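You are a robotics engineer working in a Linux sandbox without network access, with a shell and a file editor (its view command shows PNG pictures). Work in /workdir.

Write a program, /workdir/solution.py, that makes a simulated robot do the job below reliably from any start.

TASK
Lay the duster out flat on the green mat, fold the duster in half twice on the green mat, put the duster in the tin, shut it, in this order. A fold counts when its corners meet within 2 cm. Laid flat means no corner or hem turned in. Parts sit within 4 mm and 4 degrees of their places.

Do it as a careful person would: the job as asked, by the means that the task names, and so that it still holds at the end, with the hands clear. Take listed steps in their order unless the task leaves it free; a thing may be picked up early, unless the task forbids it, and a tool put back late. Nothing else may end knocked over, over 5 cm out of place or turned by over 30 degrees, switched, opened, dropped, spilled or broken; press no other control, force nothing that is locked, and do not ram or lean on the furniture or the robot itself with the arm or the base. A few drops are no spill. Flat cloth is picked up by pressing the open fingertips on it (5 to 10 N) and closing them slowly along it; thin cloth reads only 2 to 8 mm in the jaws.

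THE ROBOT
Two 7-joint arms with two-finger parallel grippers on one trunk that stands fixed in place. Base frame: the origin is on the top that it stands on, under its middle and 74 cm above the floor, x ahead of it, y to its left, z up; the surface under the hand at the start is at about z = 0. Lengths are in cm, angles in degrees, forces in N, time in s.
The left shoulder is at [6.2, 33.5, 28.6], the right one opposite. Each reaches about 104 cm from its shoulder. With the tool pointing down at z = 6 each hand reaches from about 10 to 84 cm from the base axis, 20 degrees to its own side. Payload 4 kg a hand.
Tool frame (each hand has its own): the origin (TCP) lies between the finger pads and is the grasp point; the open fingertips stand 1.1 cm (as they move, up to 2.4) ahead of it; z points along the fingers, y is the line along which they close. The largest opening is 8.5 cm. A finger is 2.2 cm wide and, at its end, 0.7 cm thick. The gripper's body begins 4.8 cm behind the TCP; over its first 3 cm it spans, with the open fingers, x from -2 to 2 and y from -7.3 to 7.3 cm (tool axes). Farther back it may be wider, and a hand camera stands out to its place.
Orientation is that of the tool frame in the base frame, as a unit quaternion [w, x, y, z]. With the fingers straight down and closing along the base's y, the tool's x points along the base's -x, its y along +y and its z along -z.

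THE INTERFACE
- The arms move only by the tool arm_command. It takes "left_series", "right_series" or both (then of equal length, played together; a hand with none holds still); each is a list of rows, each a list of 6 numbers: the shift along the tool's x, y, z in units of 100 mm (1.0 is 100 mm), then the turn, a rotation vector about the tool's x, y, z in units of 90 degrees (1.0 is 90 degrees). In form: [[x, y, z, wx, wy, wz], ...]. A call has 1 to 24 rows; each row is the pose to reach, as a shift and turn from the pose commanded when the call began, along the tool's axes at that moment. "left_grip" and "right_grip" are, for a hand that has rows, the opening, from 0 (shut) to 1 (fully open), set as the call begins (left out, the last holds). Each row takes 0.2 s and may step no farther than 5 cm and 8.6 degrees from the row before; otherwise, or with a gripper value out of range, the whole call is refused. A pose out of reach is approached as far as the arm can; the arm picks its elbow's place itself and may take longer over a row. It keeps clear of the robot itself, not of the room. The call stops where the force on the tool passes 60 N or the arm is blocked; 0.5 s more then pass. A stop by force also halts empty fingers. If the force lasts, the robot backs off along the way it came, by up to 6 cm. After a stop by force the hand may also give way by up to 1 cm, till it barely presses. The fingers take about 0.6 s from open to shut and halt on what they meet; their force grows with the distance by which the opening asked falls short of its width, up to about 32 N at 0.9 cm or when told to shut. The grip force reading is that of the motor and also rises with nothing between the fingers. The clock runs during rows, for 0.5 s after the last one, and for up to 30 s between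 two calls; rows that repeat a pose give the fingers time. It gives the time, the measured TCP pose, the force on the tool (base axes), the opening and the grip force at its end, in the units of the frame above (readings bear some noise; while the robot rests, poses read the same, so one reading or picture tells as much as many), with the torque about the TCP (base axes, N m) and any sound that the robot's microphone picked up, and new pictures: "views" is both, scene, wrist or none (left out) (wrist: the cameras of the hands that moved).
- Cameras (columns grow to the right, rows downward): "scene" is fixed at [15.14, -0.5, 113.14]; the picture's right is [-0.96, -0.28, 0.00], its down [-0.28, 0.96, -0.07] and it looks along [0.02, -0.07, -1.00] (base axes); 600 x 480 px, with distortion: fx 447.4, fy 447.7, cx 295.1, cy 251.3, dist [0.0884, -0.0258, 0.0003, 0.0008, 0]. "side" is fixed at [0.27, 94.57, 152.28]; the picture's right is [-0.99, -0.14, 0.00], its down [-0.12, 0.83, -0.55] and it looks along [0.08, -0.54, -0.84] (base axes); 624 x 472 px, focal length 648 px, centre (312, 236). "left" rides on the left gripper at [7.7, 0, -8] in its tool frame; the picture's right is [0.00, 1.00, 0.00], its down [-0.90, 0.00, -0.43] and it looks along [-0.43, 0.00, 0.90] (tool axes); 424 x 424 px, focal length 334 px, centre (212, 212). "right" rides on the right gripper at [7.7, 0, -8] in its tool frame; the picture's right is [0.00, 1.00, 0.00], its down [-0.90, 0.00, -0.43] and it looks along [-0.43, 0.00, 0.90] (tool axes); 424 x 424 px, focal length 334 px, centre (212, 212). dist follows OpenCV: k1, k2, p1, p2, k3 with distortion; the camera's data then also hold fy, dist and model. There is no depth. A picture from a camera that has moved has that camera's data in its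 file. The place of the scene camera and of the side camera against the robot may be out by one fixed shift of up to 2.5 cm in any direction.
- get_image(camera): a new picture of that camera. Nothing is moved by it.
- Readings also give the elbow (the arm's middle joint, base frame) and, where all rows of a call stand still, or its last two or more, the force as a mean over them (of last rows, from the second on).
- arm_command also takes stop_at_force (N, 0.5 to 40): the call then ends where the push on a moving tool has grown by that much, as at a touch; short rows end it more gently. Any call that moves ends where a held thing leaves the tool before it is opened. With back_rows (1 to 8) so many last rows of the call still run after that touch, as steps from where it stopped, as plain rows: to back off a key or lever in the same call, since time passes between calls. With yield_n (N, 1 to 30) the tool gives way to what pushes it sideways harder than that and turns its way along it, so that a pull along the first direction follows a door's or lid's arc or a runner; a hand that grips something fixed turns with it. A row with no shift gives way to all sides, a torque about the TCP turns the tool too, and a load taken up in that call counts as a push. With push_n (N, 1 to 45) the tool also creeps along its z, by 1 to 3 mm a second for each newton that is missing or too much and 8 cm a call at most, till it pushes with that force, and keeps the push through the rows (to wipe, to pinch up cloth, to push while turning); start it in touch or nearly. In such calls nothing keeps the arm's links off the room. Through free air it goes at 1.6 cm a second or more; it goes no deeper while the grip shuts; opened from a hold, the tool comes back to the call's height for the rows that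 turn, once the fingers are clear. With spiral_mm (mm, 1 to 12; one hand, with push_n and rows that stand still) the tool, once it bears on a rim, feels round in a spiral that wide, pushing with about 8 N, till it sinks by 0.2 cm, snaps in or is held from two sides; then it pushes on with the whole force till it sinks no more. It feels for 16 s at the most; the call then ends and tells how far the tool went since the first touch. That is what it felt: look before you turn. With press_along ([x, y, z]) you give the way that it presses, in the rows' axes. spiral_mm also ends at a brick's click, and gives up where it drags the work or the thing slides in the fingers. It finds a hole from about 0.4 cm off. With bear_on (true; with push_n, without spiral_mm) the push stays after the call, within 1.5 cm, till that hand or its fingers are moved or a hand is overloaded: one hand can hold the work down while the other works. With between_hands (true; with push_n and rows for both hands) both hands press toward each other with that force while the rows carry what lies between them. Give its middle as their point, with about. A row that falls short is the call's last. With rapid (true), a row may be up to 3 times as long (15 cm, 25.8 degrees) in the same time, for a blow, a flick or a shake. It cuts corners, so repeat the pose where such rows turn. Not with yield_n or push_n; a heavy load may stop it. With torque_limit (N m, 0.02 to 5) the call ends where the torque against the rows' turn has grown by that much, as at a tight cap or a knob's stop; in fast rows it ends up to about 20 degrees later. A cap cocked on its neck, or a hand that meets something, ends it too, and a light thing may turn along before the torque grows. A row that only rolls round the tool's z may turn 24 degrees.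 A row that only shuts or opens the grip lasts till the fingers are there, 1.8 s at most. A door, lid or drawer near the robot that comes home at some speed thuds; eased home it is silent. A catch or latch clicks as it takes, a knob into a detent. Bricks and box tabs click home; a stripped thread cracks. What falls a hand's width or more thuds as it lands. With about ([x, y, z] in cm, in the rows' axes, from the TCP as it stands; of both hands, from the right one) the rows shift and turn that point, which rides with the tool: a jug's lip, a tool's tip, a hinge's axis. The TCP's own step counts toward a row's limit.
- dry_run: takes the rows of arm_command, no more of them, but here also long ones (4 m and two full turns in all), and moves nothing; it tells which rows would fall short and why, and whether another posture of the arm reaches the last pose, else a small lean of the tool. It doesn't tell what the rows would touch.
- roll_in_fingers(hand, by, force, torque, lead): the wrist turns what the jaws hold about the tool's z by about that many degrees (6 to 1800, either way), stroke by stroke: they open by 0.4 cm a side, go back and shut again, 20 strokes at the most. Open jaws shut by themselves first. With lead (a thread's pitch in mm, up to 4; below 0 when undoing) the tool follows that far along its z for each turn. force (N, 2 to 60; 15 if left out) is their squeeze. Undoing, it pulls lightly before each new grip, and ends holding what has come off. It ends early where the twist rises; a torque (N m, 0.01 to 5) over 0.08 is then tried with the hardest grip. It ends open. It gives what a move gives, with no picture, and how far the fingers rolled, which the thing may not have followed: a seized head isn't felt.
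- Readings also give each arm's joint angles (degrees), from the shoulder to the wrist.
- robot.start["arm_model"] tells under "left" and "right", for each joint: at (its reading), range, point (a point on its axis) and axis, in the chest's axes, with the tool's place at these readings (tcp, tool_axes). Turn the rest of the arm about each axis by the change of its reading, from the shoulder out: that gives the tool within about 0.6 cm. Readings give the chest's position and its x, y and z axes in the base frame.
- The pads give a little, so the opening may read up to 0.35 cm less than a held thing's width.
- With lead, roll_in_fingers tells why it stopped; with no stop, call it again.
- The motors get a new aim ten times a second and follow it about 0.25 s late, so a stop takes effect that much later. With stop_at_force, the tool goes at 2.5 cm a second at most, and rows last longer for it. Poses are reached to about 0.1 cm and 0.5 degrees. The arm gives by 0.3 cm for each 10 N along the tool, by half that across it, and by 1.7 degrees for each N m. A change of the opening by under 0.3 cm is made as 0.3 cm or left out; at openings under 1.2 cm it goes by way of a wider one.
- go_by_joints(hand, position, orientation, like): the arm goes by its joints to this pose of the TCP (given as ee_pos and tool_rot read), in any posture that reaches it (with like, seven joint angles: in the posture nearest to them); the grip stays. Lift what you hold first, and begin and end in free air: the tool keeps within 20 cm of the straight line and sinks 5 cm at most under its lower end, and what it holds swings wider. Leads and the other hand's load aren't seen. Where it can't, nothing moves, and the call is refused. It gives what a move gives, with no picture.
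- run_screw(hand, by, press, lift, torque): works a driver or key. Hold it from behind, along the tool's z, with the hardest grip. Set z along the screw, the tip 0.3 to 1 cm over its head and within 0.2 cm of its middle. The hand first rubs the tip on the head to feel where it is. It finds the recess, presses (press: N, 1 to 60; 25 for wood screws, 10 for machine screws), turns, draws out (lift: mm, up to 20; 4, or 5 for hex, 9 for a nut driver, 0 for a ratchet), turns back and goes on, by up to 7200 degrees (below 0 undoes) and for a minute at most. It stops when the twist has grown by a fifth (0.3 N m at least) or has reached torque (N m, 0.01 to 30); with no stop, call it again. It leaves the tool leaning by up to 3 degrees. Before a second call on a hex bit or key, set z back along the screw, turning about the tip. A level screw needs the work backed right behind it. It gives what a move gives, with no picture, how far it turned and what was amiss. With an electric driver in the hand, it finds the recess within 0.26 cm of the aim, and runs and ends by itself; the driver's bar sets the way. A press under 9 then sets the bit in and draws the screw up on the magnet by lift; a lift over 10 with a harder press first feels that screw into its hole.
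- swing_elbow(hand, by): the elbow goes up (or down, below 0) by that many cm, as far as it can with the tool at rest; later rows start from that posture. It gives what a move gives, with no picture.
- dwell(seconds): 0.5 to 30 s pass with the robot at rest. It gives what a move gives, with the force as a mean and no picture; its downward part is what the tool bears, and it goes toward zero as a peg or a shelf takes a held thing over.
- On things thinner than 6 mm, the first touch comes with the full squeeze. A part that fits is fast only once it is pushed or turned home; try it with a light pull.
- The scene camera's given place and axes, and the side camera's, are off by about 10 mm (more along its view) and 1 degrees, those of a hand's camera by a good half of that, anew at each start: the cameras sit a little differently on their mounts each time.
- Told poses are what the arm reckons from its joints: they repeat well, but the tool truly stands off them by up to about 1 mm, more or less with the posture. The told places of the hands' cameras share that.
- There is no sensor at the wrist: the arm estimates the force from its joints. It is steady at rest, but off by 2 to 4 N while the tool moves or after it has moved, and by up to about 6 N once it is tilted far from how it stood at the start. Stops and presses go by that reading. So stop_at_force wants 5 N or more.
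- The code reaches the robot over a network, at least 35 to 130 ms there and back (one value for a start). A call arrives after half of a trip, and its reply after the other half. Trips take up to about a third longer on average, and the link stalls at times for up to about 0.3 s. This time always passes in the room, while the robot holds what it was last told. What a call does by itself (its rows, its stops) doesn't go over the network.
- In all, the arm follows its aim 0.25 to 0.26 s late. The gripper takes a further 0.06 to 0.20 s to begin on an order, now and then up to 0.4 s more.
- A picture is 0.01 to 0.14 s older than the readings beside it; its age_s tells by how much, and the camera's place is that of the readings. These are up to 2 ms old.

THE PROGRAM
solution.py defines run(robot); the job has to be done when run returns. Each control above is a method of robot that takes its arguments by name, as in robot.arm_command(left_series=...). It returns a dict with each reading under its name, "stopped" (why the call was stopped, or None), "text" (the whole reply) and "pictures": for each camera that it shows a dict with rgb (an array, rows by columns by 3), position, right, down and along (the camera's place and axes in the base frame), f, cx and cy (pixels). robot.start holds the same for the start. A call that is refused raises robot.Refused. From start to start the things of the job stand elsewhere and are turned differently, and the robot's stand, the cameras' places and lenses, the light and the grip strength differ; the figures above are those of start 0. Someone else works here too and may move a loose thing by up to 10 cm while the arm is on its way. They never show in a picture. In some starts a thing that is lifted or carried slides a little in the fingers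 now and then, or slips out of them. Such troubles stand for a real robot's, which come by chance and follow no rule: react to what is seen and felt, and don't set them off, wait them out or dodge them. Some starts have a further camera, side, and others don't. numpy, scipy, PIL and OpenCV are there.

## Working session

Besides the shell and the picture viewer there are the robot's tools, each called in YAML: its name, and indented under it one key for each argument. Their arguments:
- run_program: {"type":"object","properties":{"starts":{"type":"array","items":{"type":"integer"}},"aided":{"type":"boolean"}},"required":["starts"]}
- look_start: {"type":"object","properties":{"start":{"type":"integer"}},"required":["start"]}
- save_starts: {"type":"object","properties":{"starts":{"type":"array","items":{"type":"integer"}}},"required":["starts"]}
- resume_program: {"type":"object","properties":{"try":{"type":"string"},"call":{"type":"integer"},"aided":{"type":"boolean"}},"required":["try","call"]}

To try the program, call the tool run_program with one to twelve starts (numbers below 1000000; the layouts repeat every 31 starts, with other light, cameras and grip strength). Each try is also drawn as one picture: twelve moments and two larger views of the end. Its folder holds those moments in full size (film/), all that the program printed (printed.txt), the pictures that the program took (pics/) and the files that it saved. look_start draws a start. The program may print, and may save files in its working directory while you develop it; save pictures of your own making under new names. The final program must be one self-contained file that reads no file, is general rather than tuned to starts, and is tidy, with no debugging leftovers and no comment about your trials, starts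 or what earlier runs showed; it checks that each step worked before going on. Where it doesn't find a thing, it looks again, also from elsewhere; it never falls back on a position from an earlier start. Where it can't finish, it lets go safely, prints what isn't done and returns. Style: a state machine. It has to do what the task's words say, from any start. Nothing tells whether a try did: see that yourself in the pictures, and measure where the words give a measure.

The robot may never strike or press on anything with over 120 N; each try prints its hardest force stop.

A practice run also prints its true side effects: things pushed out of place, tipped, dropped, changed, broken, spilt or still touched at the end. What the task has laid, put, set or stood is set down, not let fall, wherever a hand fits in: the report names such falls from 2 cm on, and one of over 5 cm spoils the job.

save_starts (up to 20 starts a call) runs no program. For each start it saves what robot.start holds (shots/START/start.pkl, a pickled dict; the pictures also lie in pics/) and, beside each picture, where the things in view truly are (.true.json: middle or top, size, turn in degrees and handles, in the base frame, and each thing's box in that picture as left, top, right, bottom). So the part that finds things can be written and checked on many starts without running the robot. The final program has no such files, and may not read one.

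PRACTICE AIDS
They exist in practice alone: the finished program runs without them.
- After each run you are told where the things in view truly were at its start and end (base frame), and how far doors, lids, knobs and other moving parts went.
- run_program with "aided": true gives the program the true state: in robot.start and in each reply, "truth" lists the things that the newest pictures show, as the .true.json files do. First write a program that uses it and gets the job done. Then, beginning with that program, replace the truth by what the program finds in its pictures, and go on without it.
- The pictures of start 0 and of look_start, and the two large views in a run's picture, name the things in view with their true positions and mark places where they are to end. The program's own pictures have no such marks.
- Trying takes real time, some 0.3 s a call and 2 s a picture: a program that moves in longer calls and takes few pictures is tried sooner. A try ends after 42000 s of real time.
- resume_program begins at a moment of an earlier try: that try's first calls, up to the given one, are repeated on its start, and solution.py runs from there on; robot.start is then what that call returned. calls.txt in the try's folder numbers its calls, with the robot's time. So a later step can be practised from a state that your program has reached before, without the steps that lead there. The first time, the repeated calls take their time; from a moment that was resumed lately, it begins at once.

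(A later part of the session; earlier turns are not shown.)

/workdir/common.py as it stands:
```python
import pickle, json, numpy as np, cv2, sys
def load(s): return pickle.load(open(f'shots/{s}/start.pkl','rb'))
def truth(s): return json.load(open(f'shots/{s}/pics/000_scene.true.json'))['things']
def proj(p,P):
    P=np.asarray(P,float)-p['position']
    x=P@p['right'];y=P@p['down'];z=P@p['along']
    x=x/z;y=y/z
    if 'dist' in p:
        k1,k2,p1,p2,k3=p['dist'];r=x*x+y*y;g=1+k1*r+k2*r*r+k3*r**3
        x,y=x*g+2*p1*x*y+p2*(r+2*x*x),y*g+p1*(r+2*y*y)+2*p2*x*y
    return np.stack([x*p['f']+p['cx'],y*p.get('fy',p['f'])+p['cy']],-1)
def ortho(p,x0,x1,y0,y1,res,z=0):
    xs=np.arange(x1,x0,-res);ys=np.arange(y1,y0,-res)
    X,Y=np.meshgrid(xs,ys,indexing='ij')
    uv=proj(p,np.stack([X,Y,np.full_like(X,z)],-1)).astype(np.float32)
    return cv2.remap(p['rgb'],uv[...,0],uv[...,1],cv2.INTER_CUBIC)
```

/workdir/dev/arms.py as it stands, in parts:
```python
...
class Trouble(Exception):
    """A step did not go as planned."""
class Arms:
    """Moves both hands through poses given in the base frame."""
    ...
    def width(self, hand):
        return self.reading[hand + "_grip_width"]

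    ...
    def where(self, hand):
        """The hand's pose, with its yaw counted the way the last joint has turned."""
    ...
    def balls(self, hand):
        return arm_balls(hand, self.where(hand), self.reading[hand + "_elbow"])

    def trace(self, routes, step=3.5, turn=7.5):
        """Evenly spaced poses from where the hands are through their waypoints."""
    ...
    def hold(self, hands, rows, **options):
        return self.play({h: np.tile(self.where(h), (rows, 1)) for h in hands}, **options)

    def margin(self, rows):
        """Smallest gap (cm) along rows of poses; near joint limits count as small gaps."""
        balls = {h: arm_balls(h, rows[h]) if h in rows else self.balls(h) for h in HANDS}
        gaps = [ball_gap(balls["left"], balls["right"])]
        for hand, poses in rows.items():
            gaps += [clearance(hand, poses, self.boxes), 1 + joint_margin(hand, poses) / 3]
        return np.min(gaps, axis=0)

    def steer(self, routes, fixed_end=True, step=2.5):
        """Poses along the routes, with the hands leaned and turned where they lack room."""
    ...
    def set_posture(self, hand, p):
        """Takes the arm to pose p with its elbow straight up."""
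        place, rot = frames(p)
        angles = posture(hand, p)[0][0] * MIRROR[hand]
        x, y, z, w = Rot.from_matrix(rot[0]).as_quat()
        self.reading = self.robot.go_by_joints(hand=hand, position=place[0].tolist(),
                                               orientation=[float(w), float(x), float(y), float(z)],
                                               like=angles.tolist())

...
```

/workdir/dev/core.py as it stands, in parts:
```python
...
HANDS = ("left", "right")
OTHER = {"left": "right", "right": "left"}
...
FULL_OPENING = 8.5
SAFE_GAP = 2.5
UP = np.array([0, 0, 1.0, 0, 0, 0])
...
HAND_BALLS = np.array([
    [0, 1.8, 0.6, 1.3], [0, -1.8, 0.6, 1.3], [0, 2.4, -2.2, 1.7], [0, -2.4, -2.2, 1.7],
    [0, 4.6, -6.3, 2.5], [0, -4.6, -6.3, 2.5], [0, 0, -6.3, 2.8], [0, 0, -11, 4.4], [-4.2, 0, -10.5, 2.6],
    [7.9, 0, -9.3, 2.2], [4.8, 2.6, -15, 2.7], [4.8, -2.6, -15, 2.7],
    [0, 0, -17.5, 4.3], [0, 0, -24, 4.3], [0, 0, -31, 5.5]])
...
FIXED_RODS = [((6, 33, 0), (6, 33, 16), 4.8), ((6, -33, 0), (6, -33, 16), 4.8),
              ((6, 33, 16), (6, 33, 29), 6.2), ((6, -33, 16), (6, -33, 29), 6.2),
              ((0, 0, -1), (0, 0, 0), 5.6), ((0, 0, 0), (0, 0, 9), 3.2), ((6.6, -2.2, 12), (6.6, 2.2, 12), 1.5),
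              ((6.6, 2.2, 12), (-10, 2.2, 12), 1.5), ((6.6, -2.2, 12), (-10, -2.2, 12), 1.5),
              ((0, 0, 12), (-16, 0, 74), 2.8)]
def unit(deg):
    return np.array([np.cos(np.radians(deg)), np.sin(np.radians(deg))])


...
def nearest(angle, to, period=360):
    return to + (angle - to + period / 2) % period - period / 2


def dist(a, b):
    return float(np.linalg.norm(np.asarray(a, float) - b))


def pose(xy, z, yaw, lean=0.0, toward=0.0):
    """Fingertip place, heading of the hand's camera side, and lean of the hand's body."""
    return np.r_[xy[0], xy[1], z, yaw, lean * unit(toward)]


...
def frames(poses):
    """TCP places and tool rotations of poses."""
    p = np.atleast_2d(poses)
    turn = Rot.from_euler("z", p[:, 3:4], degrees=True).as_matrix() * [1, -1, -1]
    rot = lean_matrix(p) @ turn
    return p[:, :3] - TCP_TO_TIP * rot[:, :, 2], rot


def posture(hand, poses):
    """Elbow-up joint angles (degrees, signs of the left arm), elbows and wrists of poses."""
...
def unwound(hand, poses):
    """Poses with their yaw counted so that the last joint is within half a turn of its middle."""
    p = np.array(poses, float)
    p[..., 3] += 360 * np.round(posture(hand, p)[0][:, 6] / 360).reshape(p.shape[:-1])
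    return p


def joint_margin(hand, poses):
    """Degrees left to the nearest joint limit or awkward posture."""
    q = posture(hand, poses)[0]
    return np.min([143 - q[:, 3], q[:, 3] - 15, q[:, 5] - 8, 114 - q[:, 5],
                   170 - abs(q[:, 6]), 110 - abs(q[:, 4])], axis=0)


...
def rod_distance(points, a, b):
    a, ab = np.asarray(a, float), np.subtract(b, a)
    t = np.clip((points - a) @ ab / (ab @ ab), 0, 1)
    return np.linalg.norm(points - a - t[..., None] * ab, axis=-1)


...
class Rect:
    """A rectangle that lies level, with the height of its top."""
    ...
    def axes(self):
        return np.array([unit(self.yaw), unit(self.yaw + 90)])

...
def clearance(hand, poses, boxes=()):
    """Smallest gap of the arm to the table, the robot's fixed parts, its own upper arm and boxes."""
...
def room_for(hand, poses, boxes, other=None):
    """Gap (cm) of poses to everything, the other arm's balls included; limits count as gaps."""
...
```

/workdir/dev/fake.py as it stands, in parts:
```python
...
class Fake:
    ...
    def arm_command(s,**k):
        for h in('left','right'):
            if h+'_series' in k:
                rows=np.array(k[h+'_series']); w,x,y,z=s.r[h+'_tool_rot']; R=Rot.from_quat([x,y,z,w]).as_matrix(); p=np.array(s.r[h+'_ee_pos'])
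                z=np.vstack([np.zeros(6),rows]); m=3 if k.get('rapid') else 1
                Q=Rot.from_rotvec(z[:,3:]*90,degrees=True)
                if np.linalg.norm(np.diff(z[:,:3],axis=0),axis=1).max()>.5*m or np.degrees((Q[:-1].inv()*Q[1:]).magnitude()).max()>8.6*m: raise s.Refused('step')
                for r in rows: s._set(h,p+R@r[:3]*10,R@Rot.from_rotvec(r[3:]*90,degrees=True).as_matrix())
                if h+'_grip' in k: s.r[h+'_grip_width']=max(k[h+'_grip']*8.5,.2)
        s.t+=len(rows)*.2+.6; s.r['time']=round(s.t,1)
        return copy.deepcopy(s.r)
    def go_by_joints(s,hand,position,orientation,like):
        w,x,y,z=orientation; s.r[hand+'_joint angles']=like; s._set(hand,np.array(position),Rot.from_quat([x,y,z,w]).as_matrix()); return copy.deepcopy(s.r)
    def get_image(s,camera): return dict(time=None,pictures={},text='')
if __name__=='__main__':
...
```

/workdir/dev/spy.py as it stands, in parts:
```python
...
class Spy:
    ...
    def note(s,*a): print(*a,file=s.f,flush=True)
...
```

View /workdir/m.png

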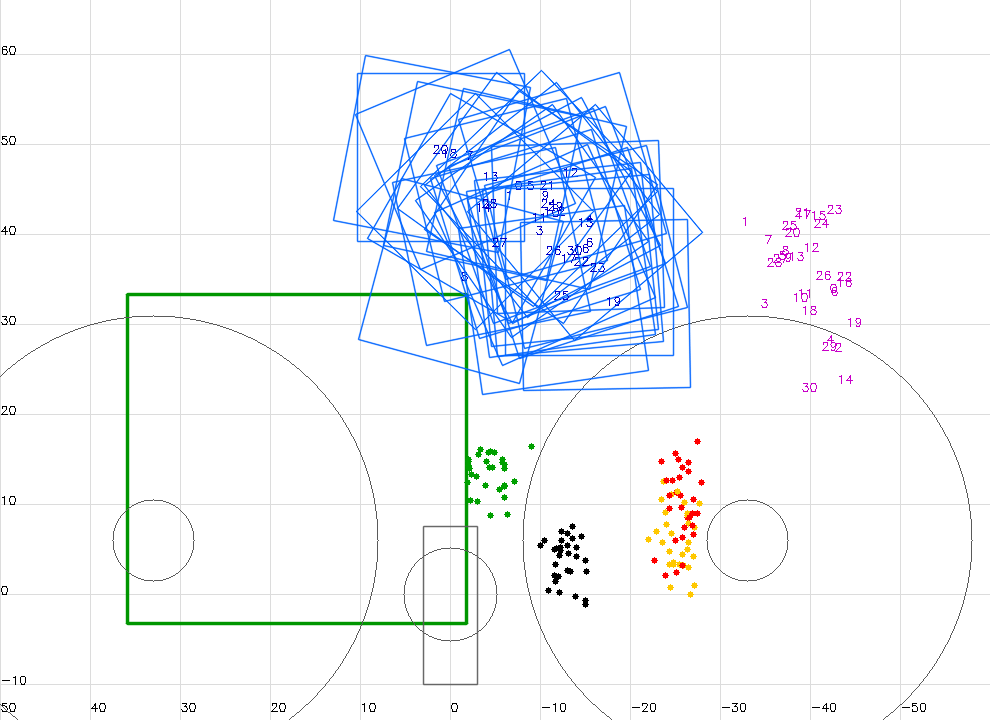

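```bash
cd /workdir; cat > t4.py <<'E'
from common import *
def tints(rgb):
    r,g,b=cv2.GaussianBlur(rgb.astype(np.float32),(0,0),.7).transpose(2,0,1)
    top=np.max([r,g,b],axis=0)+10
    return np.minimum(r-b,1.3*(g-b))/top,np.minimum(g-r,2*(g-b))/top,np.minimum(b-r,1.6*(b-g))/top
ims=[]
for s in range(40):
    d=load(s)
    for c in('left','right','scene'):
        p=d['pictures'][c];y,g,b=tints(p['rgb'])
        v=p['rgb'].reshape(-1,3).astype(float);m=np.median(v,0)
        f=lambda a:(np.percentile(a[a>.2],[10,50]).round(2) if (a>.2).sum()>800 else '')
        if s%3==0 or abs(np.median(y))>.12: print(s,c,m,np.median(y).round(2),np.median(b).round(2),'Y',f(y),'G',f(g),'B',f(b))
        if s<12 and c!='scene':
            o=p['rgb'].copy();o[y>.35]=(255,255,0);o[g>.22]=(0,255,0);o[b>.25]=(0,0,255);ims.append(cv2.resize(o[:,:,::-1],(280,280)))
cv2.imwrite('m.png',np.vstack([np.hstack(ims[i:i+6]) for i in range(0,24,6)]))
E
python3 t4.py
```

```text
0 left [114. 114. 112.] 0.01 -0.02 Y  G  B [0.44 0.53]
0 right [99. 96. 92.] 0.05 -0.07 Y  G  B [0.43 0.48]
0 scene [139. 133. 125.] 0.08 -0.11 Y [0.4  0.64] G [0.39 0.46] B [0.4  0.47]
3 left [91. 93. 95.] -0.04 0.03 Y  G [0.37 0.39] B [0.48 0.56]
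3 right [86. 87. 83.] 0.02 -0.05 Y  G  B [0.42 0.47]
3 scene [115. 114. 109.] 0.02 -0.07 Y [0.49 0.67] G [0.45 0.48] B [0.46 0.52]
4 scene [148. 128. 115.] 0.12 -0.22 Y [0.36 0.62] G [0.37 0.41] B [0.3  0.37]
6 left [104. 108. 104.] -0.0 -0.05 Y  G  B [0.39 0.5 ]
6 right [88. 89. 86.] 0.01 -0.05 Y  G  B [0.4  0.49]
6 scene [119. 120. 115.] 0.01 -0.06 Y [0.44 0.65] G [0.43 0.47] B [0.41 0.52]
9 left [104. 107. 106.] -0.02 -0.01 Y  G [0.41 0.43] B [0.46 0.55]
9 right [75. 79. 78.] -0.04 -0.02 Y  G  B [0.47 0.53]
9 scene [116. 116. 118.] -0.03 0.01 Y [0.43 0.63] G [0.36 0.4 ] B [0.21 0.4 ]
11 right [219. 205. 185.] 0.12 -0.15 Y  G  B [0.35 0.4 ]
12 left [125. 128. 127.] -0.01 -0.01 Y  G [0.4  0.44] B [0.48 0.55]
12 right [105. 107. 106.] 0.01 -0.03 Y  G  B [0.45 0.49]
12 scene [133. 130. 127.] 0.02 -0.04 Y [0.44 0.65] G [0.4  0.46] B [0.43 0.51]
15 left [129. 124. 120.] 0.04 -0.07 Y  G [0.42 0.46] B [0.41 0.5 ]
15 right [119. 118. 111.] 0.06 -0.09 Y  G  B [0.41 0.47]
15 scene [135. 133. 131.] 0.02 -0.05 Y [0.46 0.66] G [0.41 0.48] B [0.45 0.51]
18 left [103. 109. 111.] -0.07 0.03 Y  G  B [0.45 0.56]
18 right [102. 104.  99.] 0.02 -0.06 Y  G  B [0.41 0.51]
18 scene [108. 110. 111.] -0.03 -0.01 Y [0.48 0.67] G [0.38 0.42] B [0.22 0.53]
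21 left [128. 125. 116.] 0.09 -0.11 Y  G  B [0.4  0.48]
21 right [91. 91. 86.] 0.04 -0.07 Y  G  B [0.44 0.48]
21 scene [104. 102.  94.] 0.1 -0.14 Y [0.44 0.66] G [0.41 0.48] B [0.42 0.49]
24 left [102. 100.  98.] 0.03 -0.05 Y  G [0.45 0.47] B [0.45 0.52]
24 right [88. 89. 88.] -0.0 -0.01 Y  G  B [0.46 0.51]
24 scene [123. 121. 118.] 0.04 -0.06 Y [0.42 0.64] G [0.41 0.47] B [0.41 0.5 ]
27 left [144. 145. 137.] 0.04 -0.07 Y  G [0.25 0.43] B [0.47 0.52]
27 right [81. 82. 75.] 0.06 -0.11 Y  G  B [0.4  0.44]
27 scene [135. 129. 119.] 0.1 -0.13 Y [0.41 0.67] G [0.41 0.46] B [0.38 0.45]
30 left [ 97. 103. 104.] -0.06 0.02 Y  G [0.37 0.4 ] B [0.48 0.57]
30 right [86. 87. 87.] -0.01 -0.01 Y  G  B [0.41 0.46]
30 scene [101. 108. 113.] -0.11 0.06 Y [0.46 0.64] G [0.31 0.35] B [0.26 0.5 ]
33 left [156. 158. 154.] 0.01 -0.04 Y  G  B [0.43 0.51]
33 right [95. 99. 96.] -0.01 -0.04 Y  G  B 
33 scene [124. 132. 133.] -0.06 -0.0 Y [0.41 0.64] G [0.35 0.42] B [0.21 0.34]
36 left [97. 93. 89.] 0.05 -0.08 Y  G  B [0.36 0.5 ]
36 right [94. 92. 87.] 0.06 -0.08 Y  G  B [0.39 0.45]
36 scene [110. 110. 107.] 0.01 -0.05 Y [0.41 0.64] G [0.43 0.46] B [0.39 0.53]
39 left [140. 135. 125.] 0.09 -0.11 Y  G  B [0.39 0.48]
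39 right [111. 106. 101.] 0.06 -0.08 Y  G  B [0.42 0.48]
39 scene [138. 136. 130.] 0.05 -0.08 Y [0.45 0.67] G [0.43 0.48] B [0.37 0.48]
```

View /workdir/m.png

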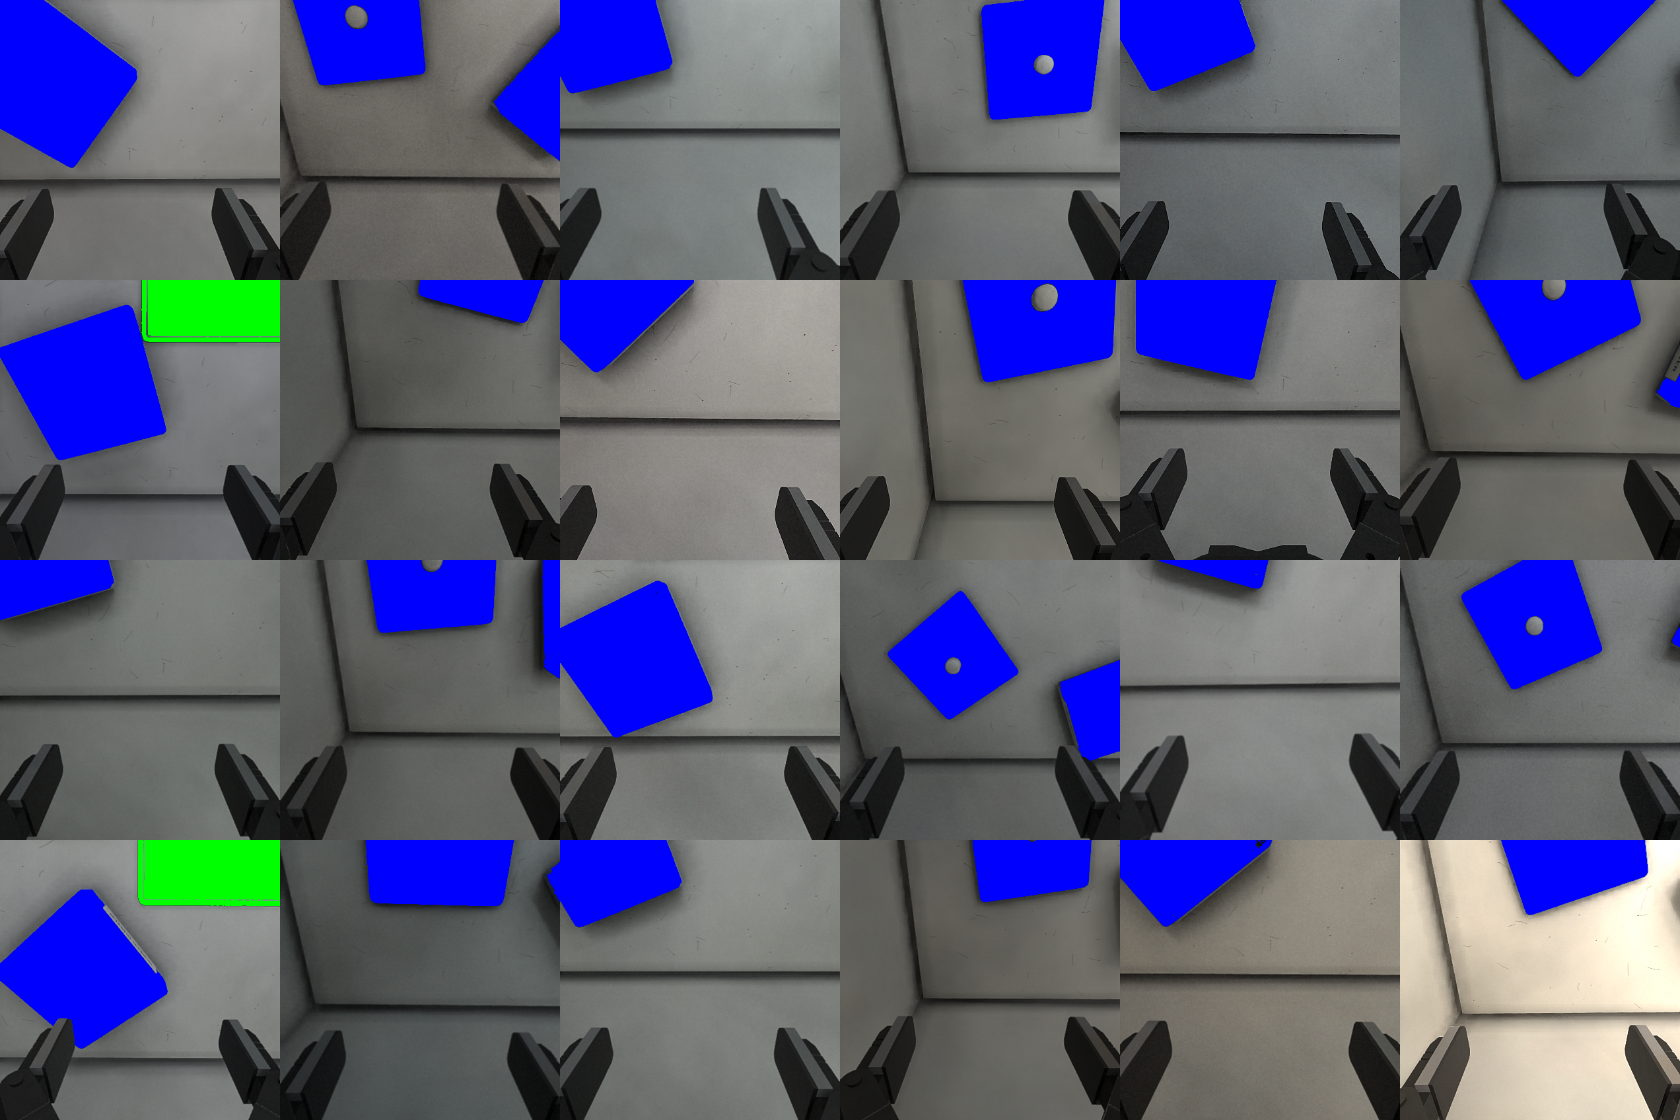

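```bash
cd /workdir; cat > dev/sight.py <<'E'


# ---------------------------------------------------------------- pictures

CAMERA_PLACE = np.array([7.7, 0, -8.0])
CAMERA_AIM = np.array([-0.33, 0, 0.944])
TINT_LEVEL = {"yellow": 0.33, "green": 0.22, "blue": 0.25}
FIXED_BALLS = (np.vstack([np.linspace(a, b, 2 + int(dist(a, b) / 2)) for a, b, _ in FIXED_RODS]),
               np.hstack([np.full(2 + int(dist(a, b) / 2), r) for a, b, r in FIXED_RODS]))


def white_gains(rgb):
    """Channel gains that make the greyish parts of a picture grey."""
    pixels = rgb.reshape(-1, 3).astype(float)
    top, low = pixels.max(1), pixels.min(1)
    greys = pixels[(top - low < 0.25 * top) & (top > 40) & (top < 245)]
    if len(greys) < 1000:
        return np.ones(3)
    return 1 / np.median(greys / greys.mean(1, keepdims=True), axis=0)


class Sight:
    """One picture: its camera, how yellow, green and blue it is, and where the robot hides the room."""

    def __init__(self, picture, gains, fix, balls, opening=None):
        self.told_place = np.array(picture["position"], float)
        self.told_axes = np.array([picture["right"], picture["down"], picture["along"]], float).T
        self.focal = np.array([picture["f"], picture.get("fy", picture["f"])], float)
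        self.middle = np.array([picture["cx"], picture["cy"]], float)
        self.lens = picture.get("dist", (0,) * 5)
        self.correct(fix)
        r, g, b = cv2.GaussianBlur((picture["rgb"] * gains).astype(np.float32), (0, 0), 0.7).transpose(2, 0, 1)
        top = np.max([r, g, b], axis=0) + 10
        self.tint = {"yellow": np.minimum(r - b, 1.3 * (g - b)) / top, "green": np.minimum(g - r, 2 * (g - b)) / top,
                     "blue": np.minimum(b - r, 1.6 * (b - g)) / top}
        self.clear = np.pad(np.ones(np.array(r.shape) - 6, np.uint8), 3)
        for centre, radius in zip(*balls):
            depth = (centre - self.place) @ self.axes[:, 2]
            if depth > max(radius, 0.5 * dist(centre, self.place)):
                size = radius * self.focal[0] * dist(centre, self.place) / depth**2
                cv2.circle(self.clear, self.pixels(centre).round().astype(int).tolist(), int(size), 0, -1)
        if opening is not None:
            rows, columns = np.indices(r.shape) - self.middle[::-1, None, None]
            self.clear[(rows > 25 + 3 * opening) & (abs(columns) > 13 * opening - 18) | (rows > 180)] = 0

    def correct(self, fix):
        """Shifts (cm) and turns (degrees) the camera in its own axes."""
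        self.place = self.told_place + self.told_axes @ fix[:3]
        self.axes = self.told_axes @ Rot.from_rotvec(fix[3:], degrees=True).as_matrix()

    def pixels(self, points):
        p = (points - self.place) @ self.axes
        x, y = np.clip(np.moveaxis(p[..., :2] / np.maximum(p[..., 2:], 1e-3), -1, 0), -1.5, 1.5)
        k1, k2, p1, p2, k3 = self.lens
        r = np.minimum(x * x + y * y, 1.2)
        gain = 1 + k1 * r + k2 * r**2 + k3 * r**3
        bent = [x * gain + 2 * p1 * x * y + p2 * (r + 2 * x * x), y * gain + p1 * (r + 2 * y * y) + 2 * p2 * x * y]
        return np.stack(bent, -1) * self.focal + self.middle

    def ground(self, pixels, z):
        """Where the rays of a hand camera's pixels meet the level z."""
        rays = np.c_[(pixels - self.middle) / self.focal, np.ones(len(pixels))] @ self.axes.T
        return self.place[:2] + rays[:, :2] * ((z - self.place[2]) / np.minimum(rays[:, 2:], -1e-3))

    def sample(self, points, colour):
        """Whether each point of a grid has the colour, and whether it can be seen."""
        at = self.pixels(points).astype(np.float32)
        clear = self.clear.copy()
        if colour == "yellow":
            clear[cv2.dilate(np.uint8(self.tint["blue"] > TINT_LEVEL["blue"]), None, iterations=2) > 0] = 0
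        return (cv2.remap(self.tint[colour], at, None, cv2.INTER_LINEAR) > TINT_LEVEL[colour],
                cv2.remap(clear, at, None, cv2.INTER_NEAREST) > 0)

    def outline(self, colour):
        """Pixels on the outer edges of a colour's large patches, where they border on plain ground."""
        fine = cv2.resize(self.tint[colour], None, fx=3, fy=3, interpolation=cv2.INTER_LINEAR)
        patches = cv2.findContours(np.uint8(fine > TINT_LEVEL[colour]), cv2.RETR_EXTERNAL, cv2.CHAIN_APPROX_NONE)[0]
        points = np.vstack([np.zeros((0, 2))] + [p[::8, 0] for p in patches if len(p) > 300]) / 3 - 1 / 3
        plain = self.clear.copy()
        for other in TINT_LEVEL.keys() - {colour}:
            plain[self.tint[other] > TINT_LEVEL[other]] = 0
        columns, rows = points.round().astype(int).T
        return points[cv2.erode(plain, None, iterations=4)[rows, columns] > 0]


class Chart:
    """A view of one colour from straight above, merged from sights."""

    def __init__(self, sights, colour, centre, reach, cell, z=0.3):
        self.cell, self.origin = cell, np.asarray(centre[:2], float) - reach
        steps = np.arange(0, 2 * reach, cell)
        self.xy = np.stack(np.meshgrid(steps, steps), -1) + self.origin
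        points = np.dstack([self.xy, np.full(self.xy.shape[:2], z)])
        coloured, visible = np.array([s.sample(points, colour) for s in sights]).swapaxes(0, 1)
        self.seen = visible.any(0)
        self.seen[[0, -1]] = self.seen[:, [0, -1]] = False
        self.mask = self.seen & (coloured | ~visible).all(0)

    def places(self, cells):
        return self.origin + np.asarray(cells) * self.cell

    def read(self, grid, xy):
        cells = np.clip(np.round((np.asarray(xy) - self.origin) / self.cell).astype(int), 0, len(grid) - 1)
        return grid[cells[..., 1], cells[..., 0]]

    def disc(self, radius):
        n = int(round(radius / self.cell))
        return np.uint8(np.hypot(*np.mgrid[-n:n + 1, -n:n + 1]) <= n + 0.3)

    def keep_largest(self, gap):
        """Drops all but the largest patch, with its narrow gaps and its holes filled."""
        closed = cv2.morphologyEx(np.uint8(self.mask), cv2.MORPH_CLOSE, self.disc(gap))
        patches = cv2.findContours(closed, cv2.RETR_EXTERNAL, cv2.CHAIN_APPROX_NONE)[0]
        self.rim, filled = np.zeros((0, 2)), np.zeros_like(closed)
        if patches:
            rim = max(patches, key=cv2.contourArea)
            self.rim = self.places(rim[:, 0])
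            cv2.drawContours(filled, [rim], 0, 1, -1)
        self.mask = filled > 0
        self.area = self.mask.sum() * self.cell**2
        return self

    def open_rim(self, clear_by=0.6):
        """The outline of the largest patch, where nothing hides what lies beside it."""
        return self.rim[self.read(cv2.erode(np.uint8(self.seen | self.mask), self.disc(clear_by)), self.rim) > 0]


def bounding(points, top=0.0):
    centre, size, yaw = cv2.minAreaRect(np.float32(points))
    return Rect(centre, yaw, size, top)


def calibrate(sights, mat):
    """The mat, and each hand camera's small offset on its mount, from the mat's edges in several sights."""
    edges = [(hand, s, s.outline("green")) for hand, s in sights]
    edges = [(hand, s, e[abs(mat.outside(s.ground(e, mat.top))) < 2.5]) for hand, s, e in edges]

    def unpack(v):
        return Rect(v[:2], v[2], v[3:5], mat.top), {"left": v[5:11], "right": v[11:]}

    def misfit(v):
        rect, fixes = unpack(v)
        parts = [v[5:] / 12]
        for hand, s, e in edges:
            s.correct(fixes[hand])
            parts.append(rect.outside(s.ground(e, rect.top)) / 3)
        return np.hstack(parts)

    v = np.r_[mat.centre, mat.yaw, mat.size, np.zeros(12)]
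    for scale in (0.2, 0.03):
        v = least_squares(misfit, v, loss="cauchy", f_scale=scale, max_nfev=40).x
    return unpack(v)


def find_squares(sights, side):
    """Blue squares on the table, best first, each with whether it has a knob in its middle."""
    chart = Chart(sights, "blue", (28, -12), 50, 0.5, z=2.0)
    votes = np.where(chart.seen, np.where(chart.mask, 1.0, -1.0), 0).astype(np.float32)
    offsets = np.stack(np.meshgrid(*[np.arange(-32, 33) * chart.cell] * 2), -1)
    yaws, scores = np.arange(0, 90, 6), []
    for yaw in yaws:
        outside = Rect((0, 0), yaw, side).outside(offsets)
        kernel = (outside < 0) - 0.5 * ((outside > 1) & (outside < 3.5))
        scores.append(cv2.filter2D(votes, -1, kernel / (outside < 0).sum(), borderType=cv2.BORDER_CONSTANT))
    scores, found = np.array(scores), []
    while len(found) < 2 and scores.max() > 0.75:
        k, row, column = np.unravel_index(scores.argmax(), scores.shape)
        square = Rect(chart.xy[row, column], yaws[k], side)
        scores[:, square.outside(chart.xy) < 0.35 * side] = 0
        middle = np.linalg.norm(chart.xy - square.centre, axis=-1) < 4
        found.append((square, (middle & chart.seen & ~chart.mask).sum() * chart.cell**2 > 2))
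    return found


def fit_box(sights, guess, top):
    """Fits the outline of a blue box to the sights; gives it with the share of its outline that fits."""
    levels = np.linspace(0, top, 5)
    rays = np.hstack([[s.ground(e, z) for z in levels] for s in sights for e in [s.outline("blue")]])
    rays = rays[:, abs(guess.outside(rays).min(0)) < 2.5]
    if rays.shape[1] < 30:
        return guess, 0.0

    def misfit(v):
        return np.r_[Rect(v[:2], v[2], v[3]).outside(rays).min(0), v[3] - guess.size[0]]

    v = np.r_[guess.centre, guess.yaw, guess.size[0]]
    for scale in (0.6, 0.08):
        v = least_squares(misfit, v, loss="cauchy", f_scale=scale, max_nfev=40).x
    box = Rect(v[:2], v[2], v[3], top)
    fitting = rays[-1, abs(misfit(v)[:-1]) < 0.2] - box.centre
    return box, len(np.unique(np.degrees(np.arctan2(fitting[:, 1], fitting[:, 0])) // 15)) / 24
E
cat >> dev/arms.py <<'E'

    def glide(self, routes, fixed_end=True, step=3.5, **options):
        """Moves along routes with the hands leaned as they need; a way without room is refused."""
        rows = self.trace(self.steer(routes, fixed_end, step), 4.4, 7.9)
        if self.margin(rows)[2:].min(initial=np.inf) < -1.0:
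            raise Trouble("there is no room for the arms")
        return self.play(rows, **options)

    def travel(self, hand, goal, height=13.0, **options):
        """Takes an empty hand to a pose, over what stands on the table and round the robot."""
        start = self.where(hand)
        near = dist(start[:2], goal[:2]) < 5
        rise, drop = (p + UP * max(0 if near else height - p[2], 0) for p in (start, goal))
        middle, best = (rise + drop) / 2, None
        for x, y, z in ((0, 0, 0), (10, 0, 6), (20, 0, 8), (10, -12, 6), (10, 12, 6), (0, 0, 16)):
            route = [rise, middle + [x, y, z, 0, 0, 0], drop, goal]
            route = [b for a, b in zip([start] + route, route) if dist(a, b) > 0.01] or [goal]
            rows = self.trace(self.steer({hand: route}, step=4.0), 4.4, 7.9)
            gaps = self.margin(rows)
            merit = gaps[1:].min(initial=SAFE_GAP) - min(gaps[0], gaps[-1], SAFE_GAP)
            if best is None or merit > best[0]:
                best = merit, gaps[1:].min(initial=SAFE_GAP), rows
            if merit > -1.2:
                break
        if best[1] < -1.0 or not self.play(best[2], **options):
            raise Trouble(f"the {hand} hand does not get through")
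E
cat > dev/eyes.py <<'E'


# ---------------------------------------------------------------- looking

class Eyes:
    """Takes pictures, from wherever a thing can be seen best."""

    def __init__(self, robot, arms):
        self.robot, self.arms = robot, arms
        self.gains = {name: white_gains(p["rgb"]) for name, p in robot.start["pictures"].items()}
        self.fixes = {name: np.zeros(6) for name in self.gains}

    def hiding(self, but=None):
        """Balls round the robot's parts, except for one hand."""
        parts = [FIXED_BALLS]
        for hand in HANDS:
            centres, radii = self.arms.balls(hand)
            first = len(HAND_BALLS) if hand == but else 0
            parts.append((centres[0, first:], radii[first:]))
        return np.vstack([c for c, _ in parts]), np.hstack([r for _, r in parts])

    def snap(self, camera):
        if camera in HANDS:
            self.arms.hold([camera], 1, views="wrist")
            picture, opening = self.arms.reading["pictures"][camera], self.arms.width(camera)
        else:
            picture, opening = self.robot.get_image(camera=camera)["pictures"][camera], None
        return Sight(picture, self.gains[camera], self.fixes[camera], self.hiding(camera), opening)

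    def viewpoint(self, hand, xy, height, reach, yaw=None):
        """The pose from which a hand's camera best sees a round place on the table."""
        poses = np.array([pose((0, 0), 0, y, lean, y) for y in range(0, 360, 15) for lean in (-32, -20, -8, 4, 16)])
        tcp, rot = frames(poses)
        eye, aim = tcp + rot @ CAMERA_PLACE, rot @ CAMERA_AIM
        wanted = np.r_[xy[:2], 0] + aim * height / aim[:, 2:]
        poses[:, :3] = wanted - eye
        poses = unwound(hand, poses)
        ring = np.array([np.r_[xy[:2] + reach * unit(a), 0] for a in range(0, 360, 30)])
        other = self.arms.balls(OTHER[hand])
        centres, radii = np.vstack([FIXED_BALLS[0], other[0][0]]), np.r_[FIXED_BALLS[1], other[1]]
        hidden = [np.mean([(rod_distance(centres, e, p) < radii).any() for p in ring]) for e in wanted]
        here = self.arms.where(hand)
        turn = abs(poses[:, 3] - here[3]) / 150 if yaw is None else abs(nearest(poses[:, 3], yaw) - yaw) / 30
        cost = (2 * np.maximum(SAFE_GAP + 1 - room_for(hand, poses, self.arms.boxes, other), 0) + turn
                + 3 * np.array(hidden) + np.degrees(np.arccos(-aim[:, 2])) / 20
                + np.maximum(abs(posture(hand, poses)[0][:, 6]) - 130, 0) / 10)
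        return poses[cost.argmin()]

    def look(self, hand, xy, height, reach=10.0, yaw=None):
        self.arms.travel(hand, self.viewpoint(hand, xy, height, reach, yaw), grip={hand: FULL_OPENING})
        return self.snap(hand)
E
cat > dev/x1.py <<'E'

import os
def startno(): return int(os.getcwd().split('start')[-1])
def corners(robot): return np.array(robot.truth['duster']['own_corners'])
_play=Arms.play
def play(self,rows,*a,**k):
    m=self.margin(rows)
    if len(m)>6 or m.min()<1: self.robot.note('  margin',m.min().round(1),'at',m.argmin(),'of',len(m),{h:np.round(r[-1]).tolist() for h,r in rows.items()})
    if m.min()<1 and os.environ.get('V'):
        for i in range(len(m)):
            if m[i]<1: print(self.robot.n+1,i,m[i].round(1),[(h[0],rows[h][i].round().astype(int).tolist(),float(clearance(h,rows[h][i],self.boxes).round(1)[0]),int(joint_margin(h,rows[h][i])[0])) for h in rows])
    return _play(self,rows,*a,**k)
Arms.play=play
E
cat > dev/e6.py <<'E'
PARK={'left':pose([42,27],28,0),'right':pose([37,-36],28,0)}
def run(robot):
    robot=Spy(robot); a=Arms(robot); e=Eyes(robot,a)
    a.boxes=[Rect((115,0),0,(100,400),200),Rect((0,-111),0,(400,100),200),Rect((50,92),0,(28,100),32)]
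    a.set_posture('right',PARK['right'])
    a.travel('left',PARK['left'])
    e.snap('scene')
    c=corners(robot).mean(0)
    e.look('right',np.array([36,-24]),58,20)
    e.look('right',np.array([15,17]),56,18,yaw=70)
    e.look('right',np.array([27,10]),26,8,yaw=-30)
    e.look('right',np.array([27,10]),32,8,yaw=170)
    a.travel('right',PARK['right'])
    e.look('left',np.array([18,15]),56,18,yaw=-40)
    e.look('left',np.array([28,3]),26,8,yaw=50)
    e.look('left',np.array([28,3]),32,8,yaw=-140)
    e.look('left',c,40,13)
    robot.note('done')
E
cat > mk.sh <<'E'
cat dev/core.py dev/sight.py dev/arms.py dev/eyes.py dev/spy.py dev/x1.py dev/$1.py > solution.py; python3 -m py_compile solution.py
E
python3 - <<'E'
s=open('/workdir/dev/fake.py').read()
s=s.replace("s.r['time']=round(s.t,1)\n        return copy.deepcopy(s.r)","s.r['time']=round(s.t,1)\n        return dict(copy.deepcopy(s.r),pictures=s.start['pictures'] if k.get('views','none')!='none' else {},truth=[])")
s=s.replace("return dict(time=None,pictures={},text='')","return dict(time=None,pictures=s.start['pictures'],text='')")
open('/workdir/dev/fake.py','w').write(s)
E
sh mk.sh e6; time V=1 python3 dev/fake.py 009_start34 0; grep margin runs/fake_start3/log.txt; tail -3 runs/fake_start3/log.txt
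```

```text
  margin 4.9 at 0 of 26 {'left': [42.0, 27.0, 28.0, 0.0, 0.0, 0.0]}
  margin 8.8 at 2 of 12 {'right': [14.0, 13.0, 44.0, 75.0, -5.0, -19.0]}
  margin 4.7 at 15 of 16 {'right': [23.0, 12.0, 14.0, -30.0, -17.0, 10.0]}
  margin 5.5 at 0 of 28 {'right': [31.0, 9.0, 20.0, 165.0, 19.0, -5.0]}
  margin 10.1 at 0 of 24 {'right': [37.0, -36.0, 28.0, 0.0, 0.0, 0.0]}
  margin 7.6 at 9 of 10 {'left': [15.0, 18.0, 44.0, -45.0, -14.0, 14.0]}
  margin 8.9 at 0 of 14 {'left': [25.0, 0.0, 14.0, 45.0, -14.0, -14.0]}
  margin 11.8 at 14 of 26 {'left': [31.0, 6.0, 20.0, -135.0, 14.0, 14.0]}
  margin 9.7 at 7 of 8 {'left': [14.0, -14.0, 28.0, -135.0, 14.0, 14.0]}
23 arm_ t=48.2 real=1 {'views': 'wrist'}  
    l [14.32, -13.83, 29.85] F [0.0, 0.0, 0.0] w 8.5 0.0 q [68, 17, 0, 91, -20, 65, 74] e [11, 21, 69]
done
real	0m1.841s
user	0m1.672s
sys	0m0.164s
```

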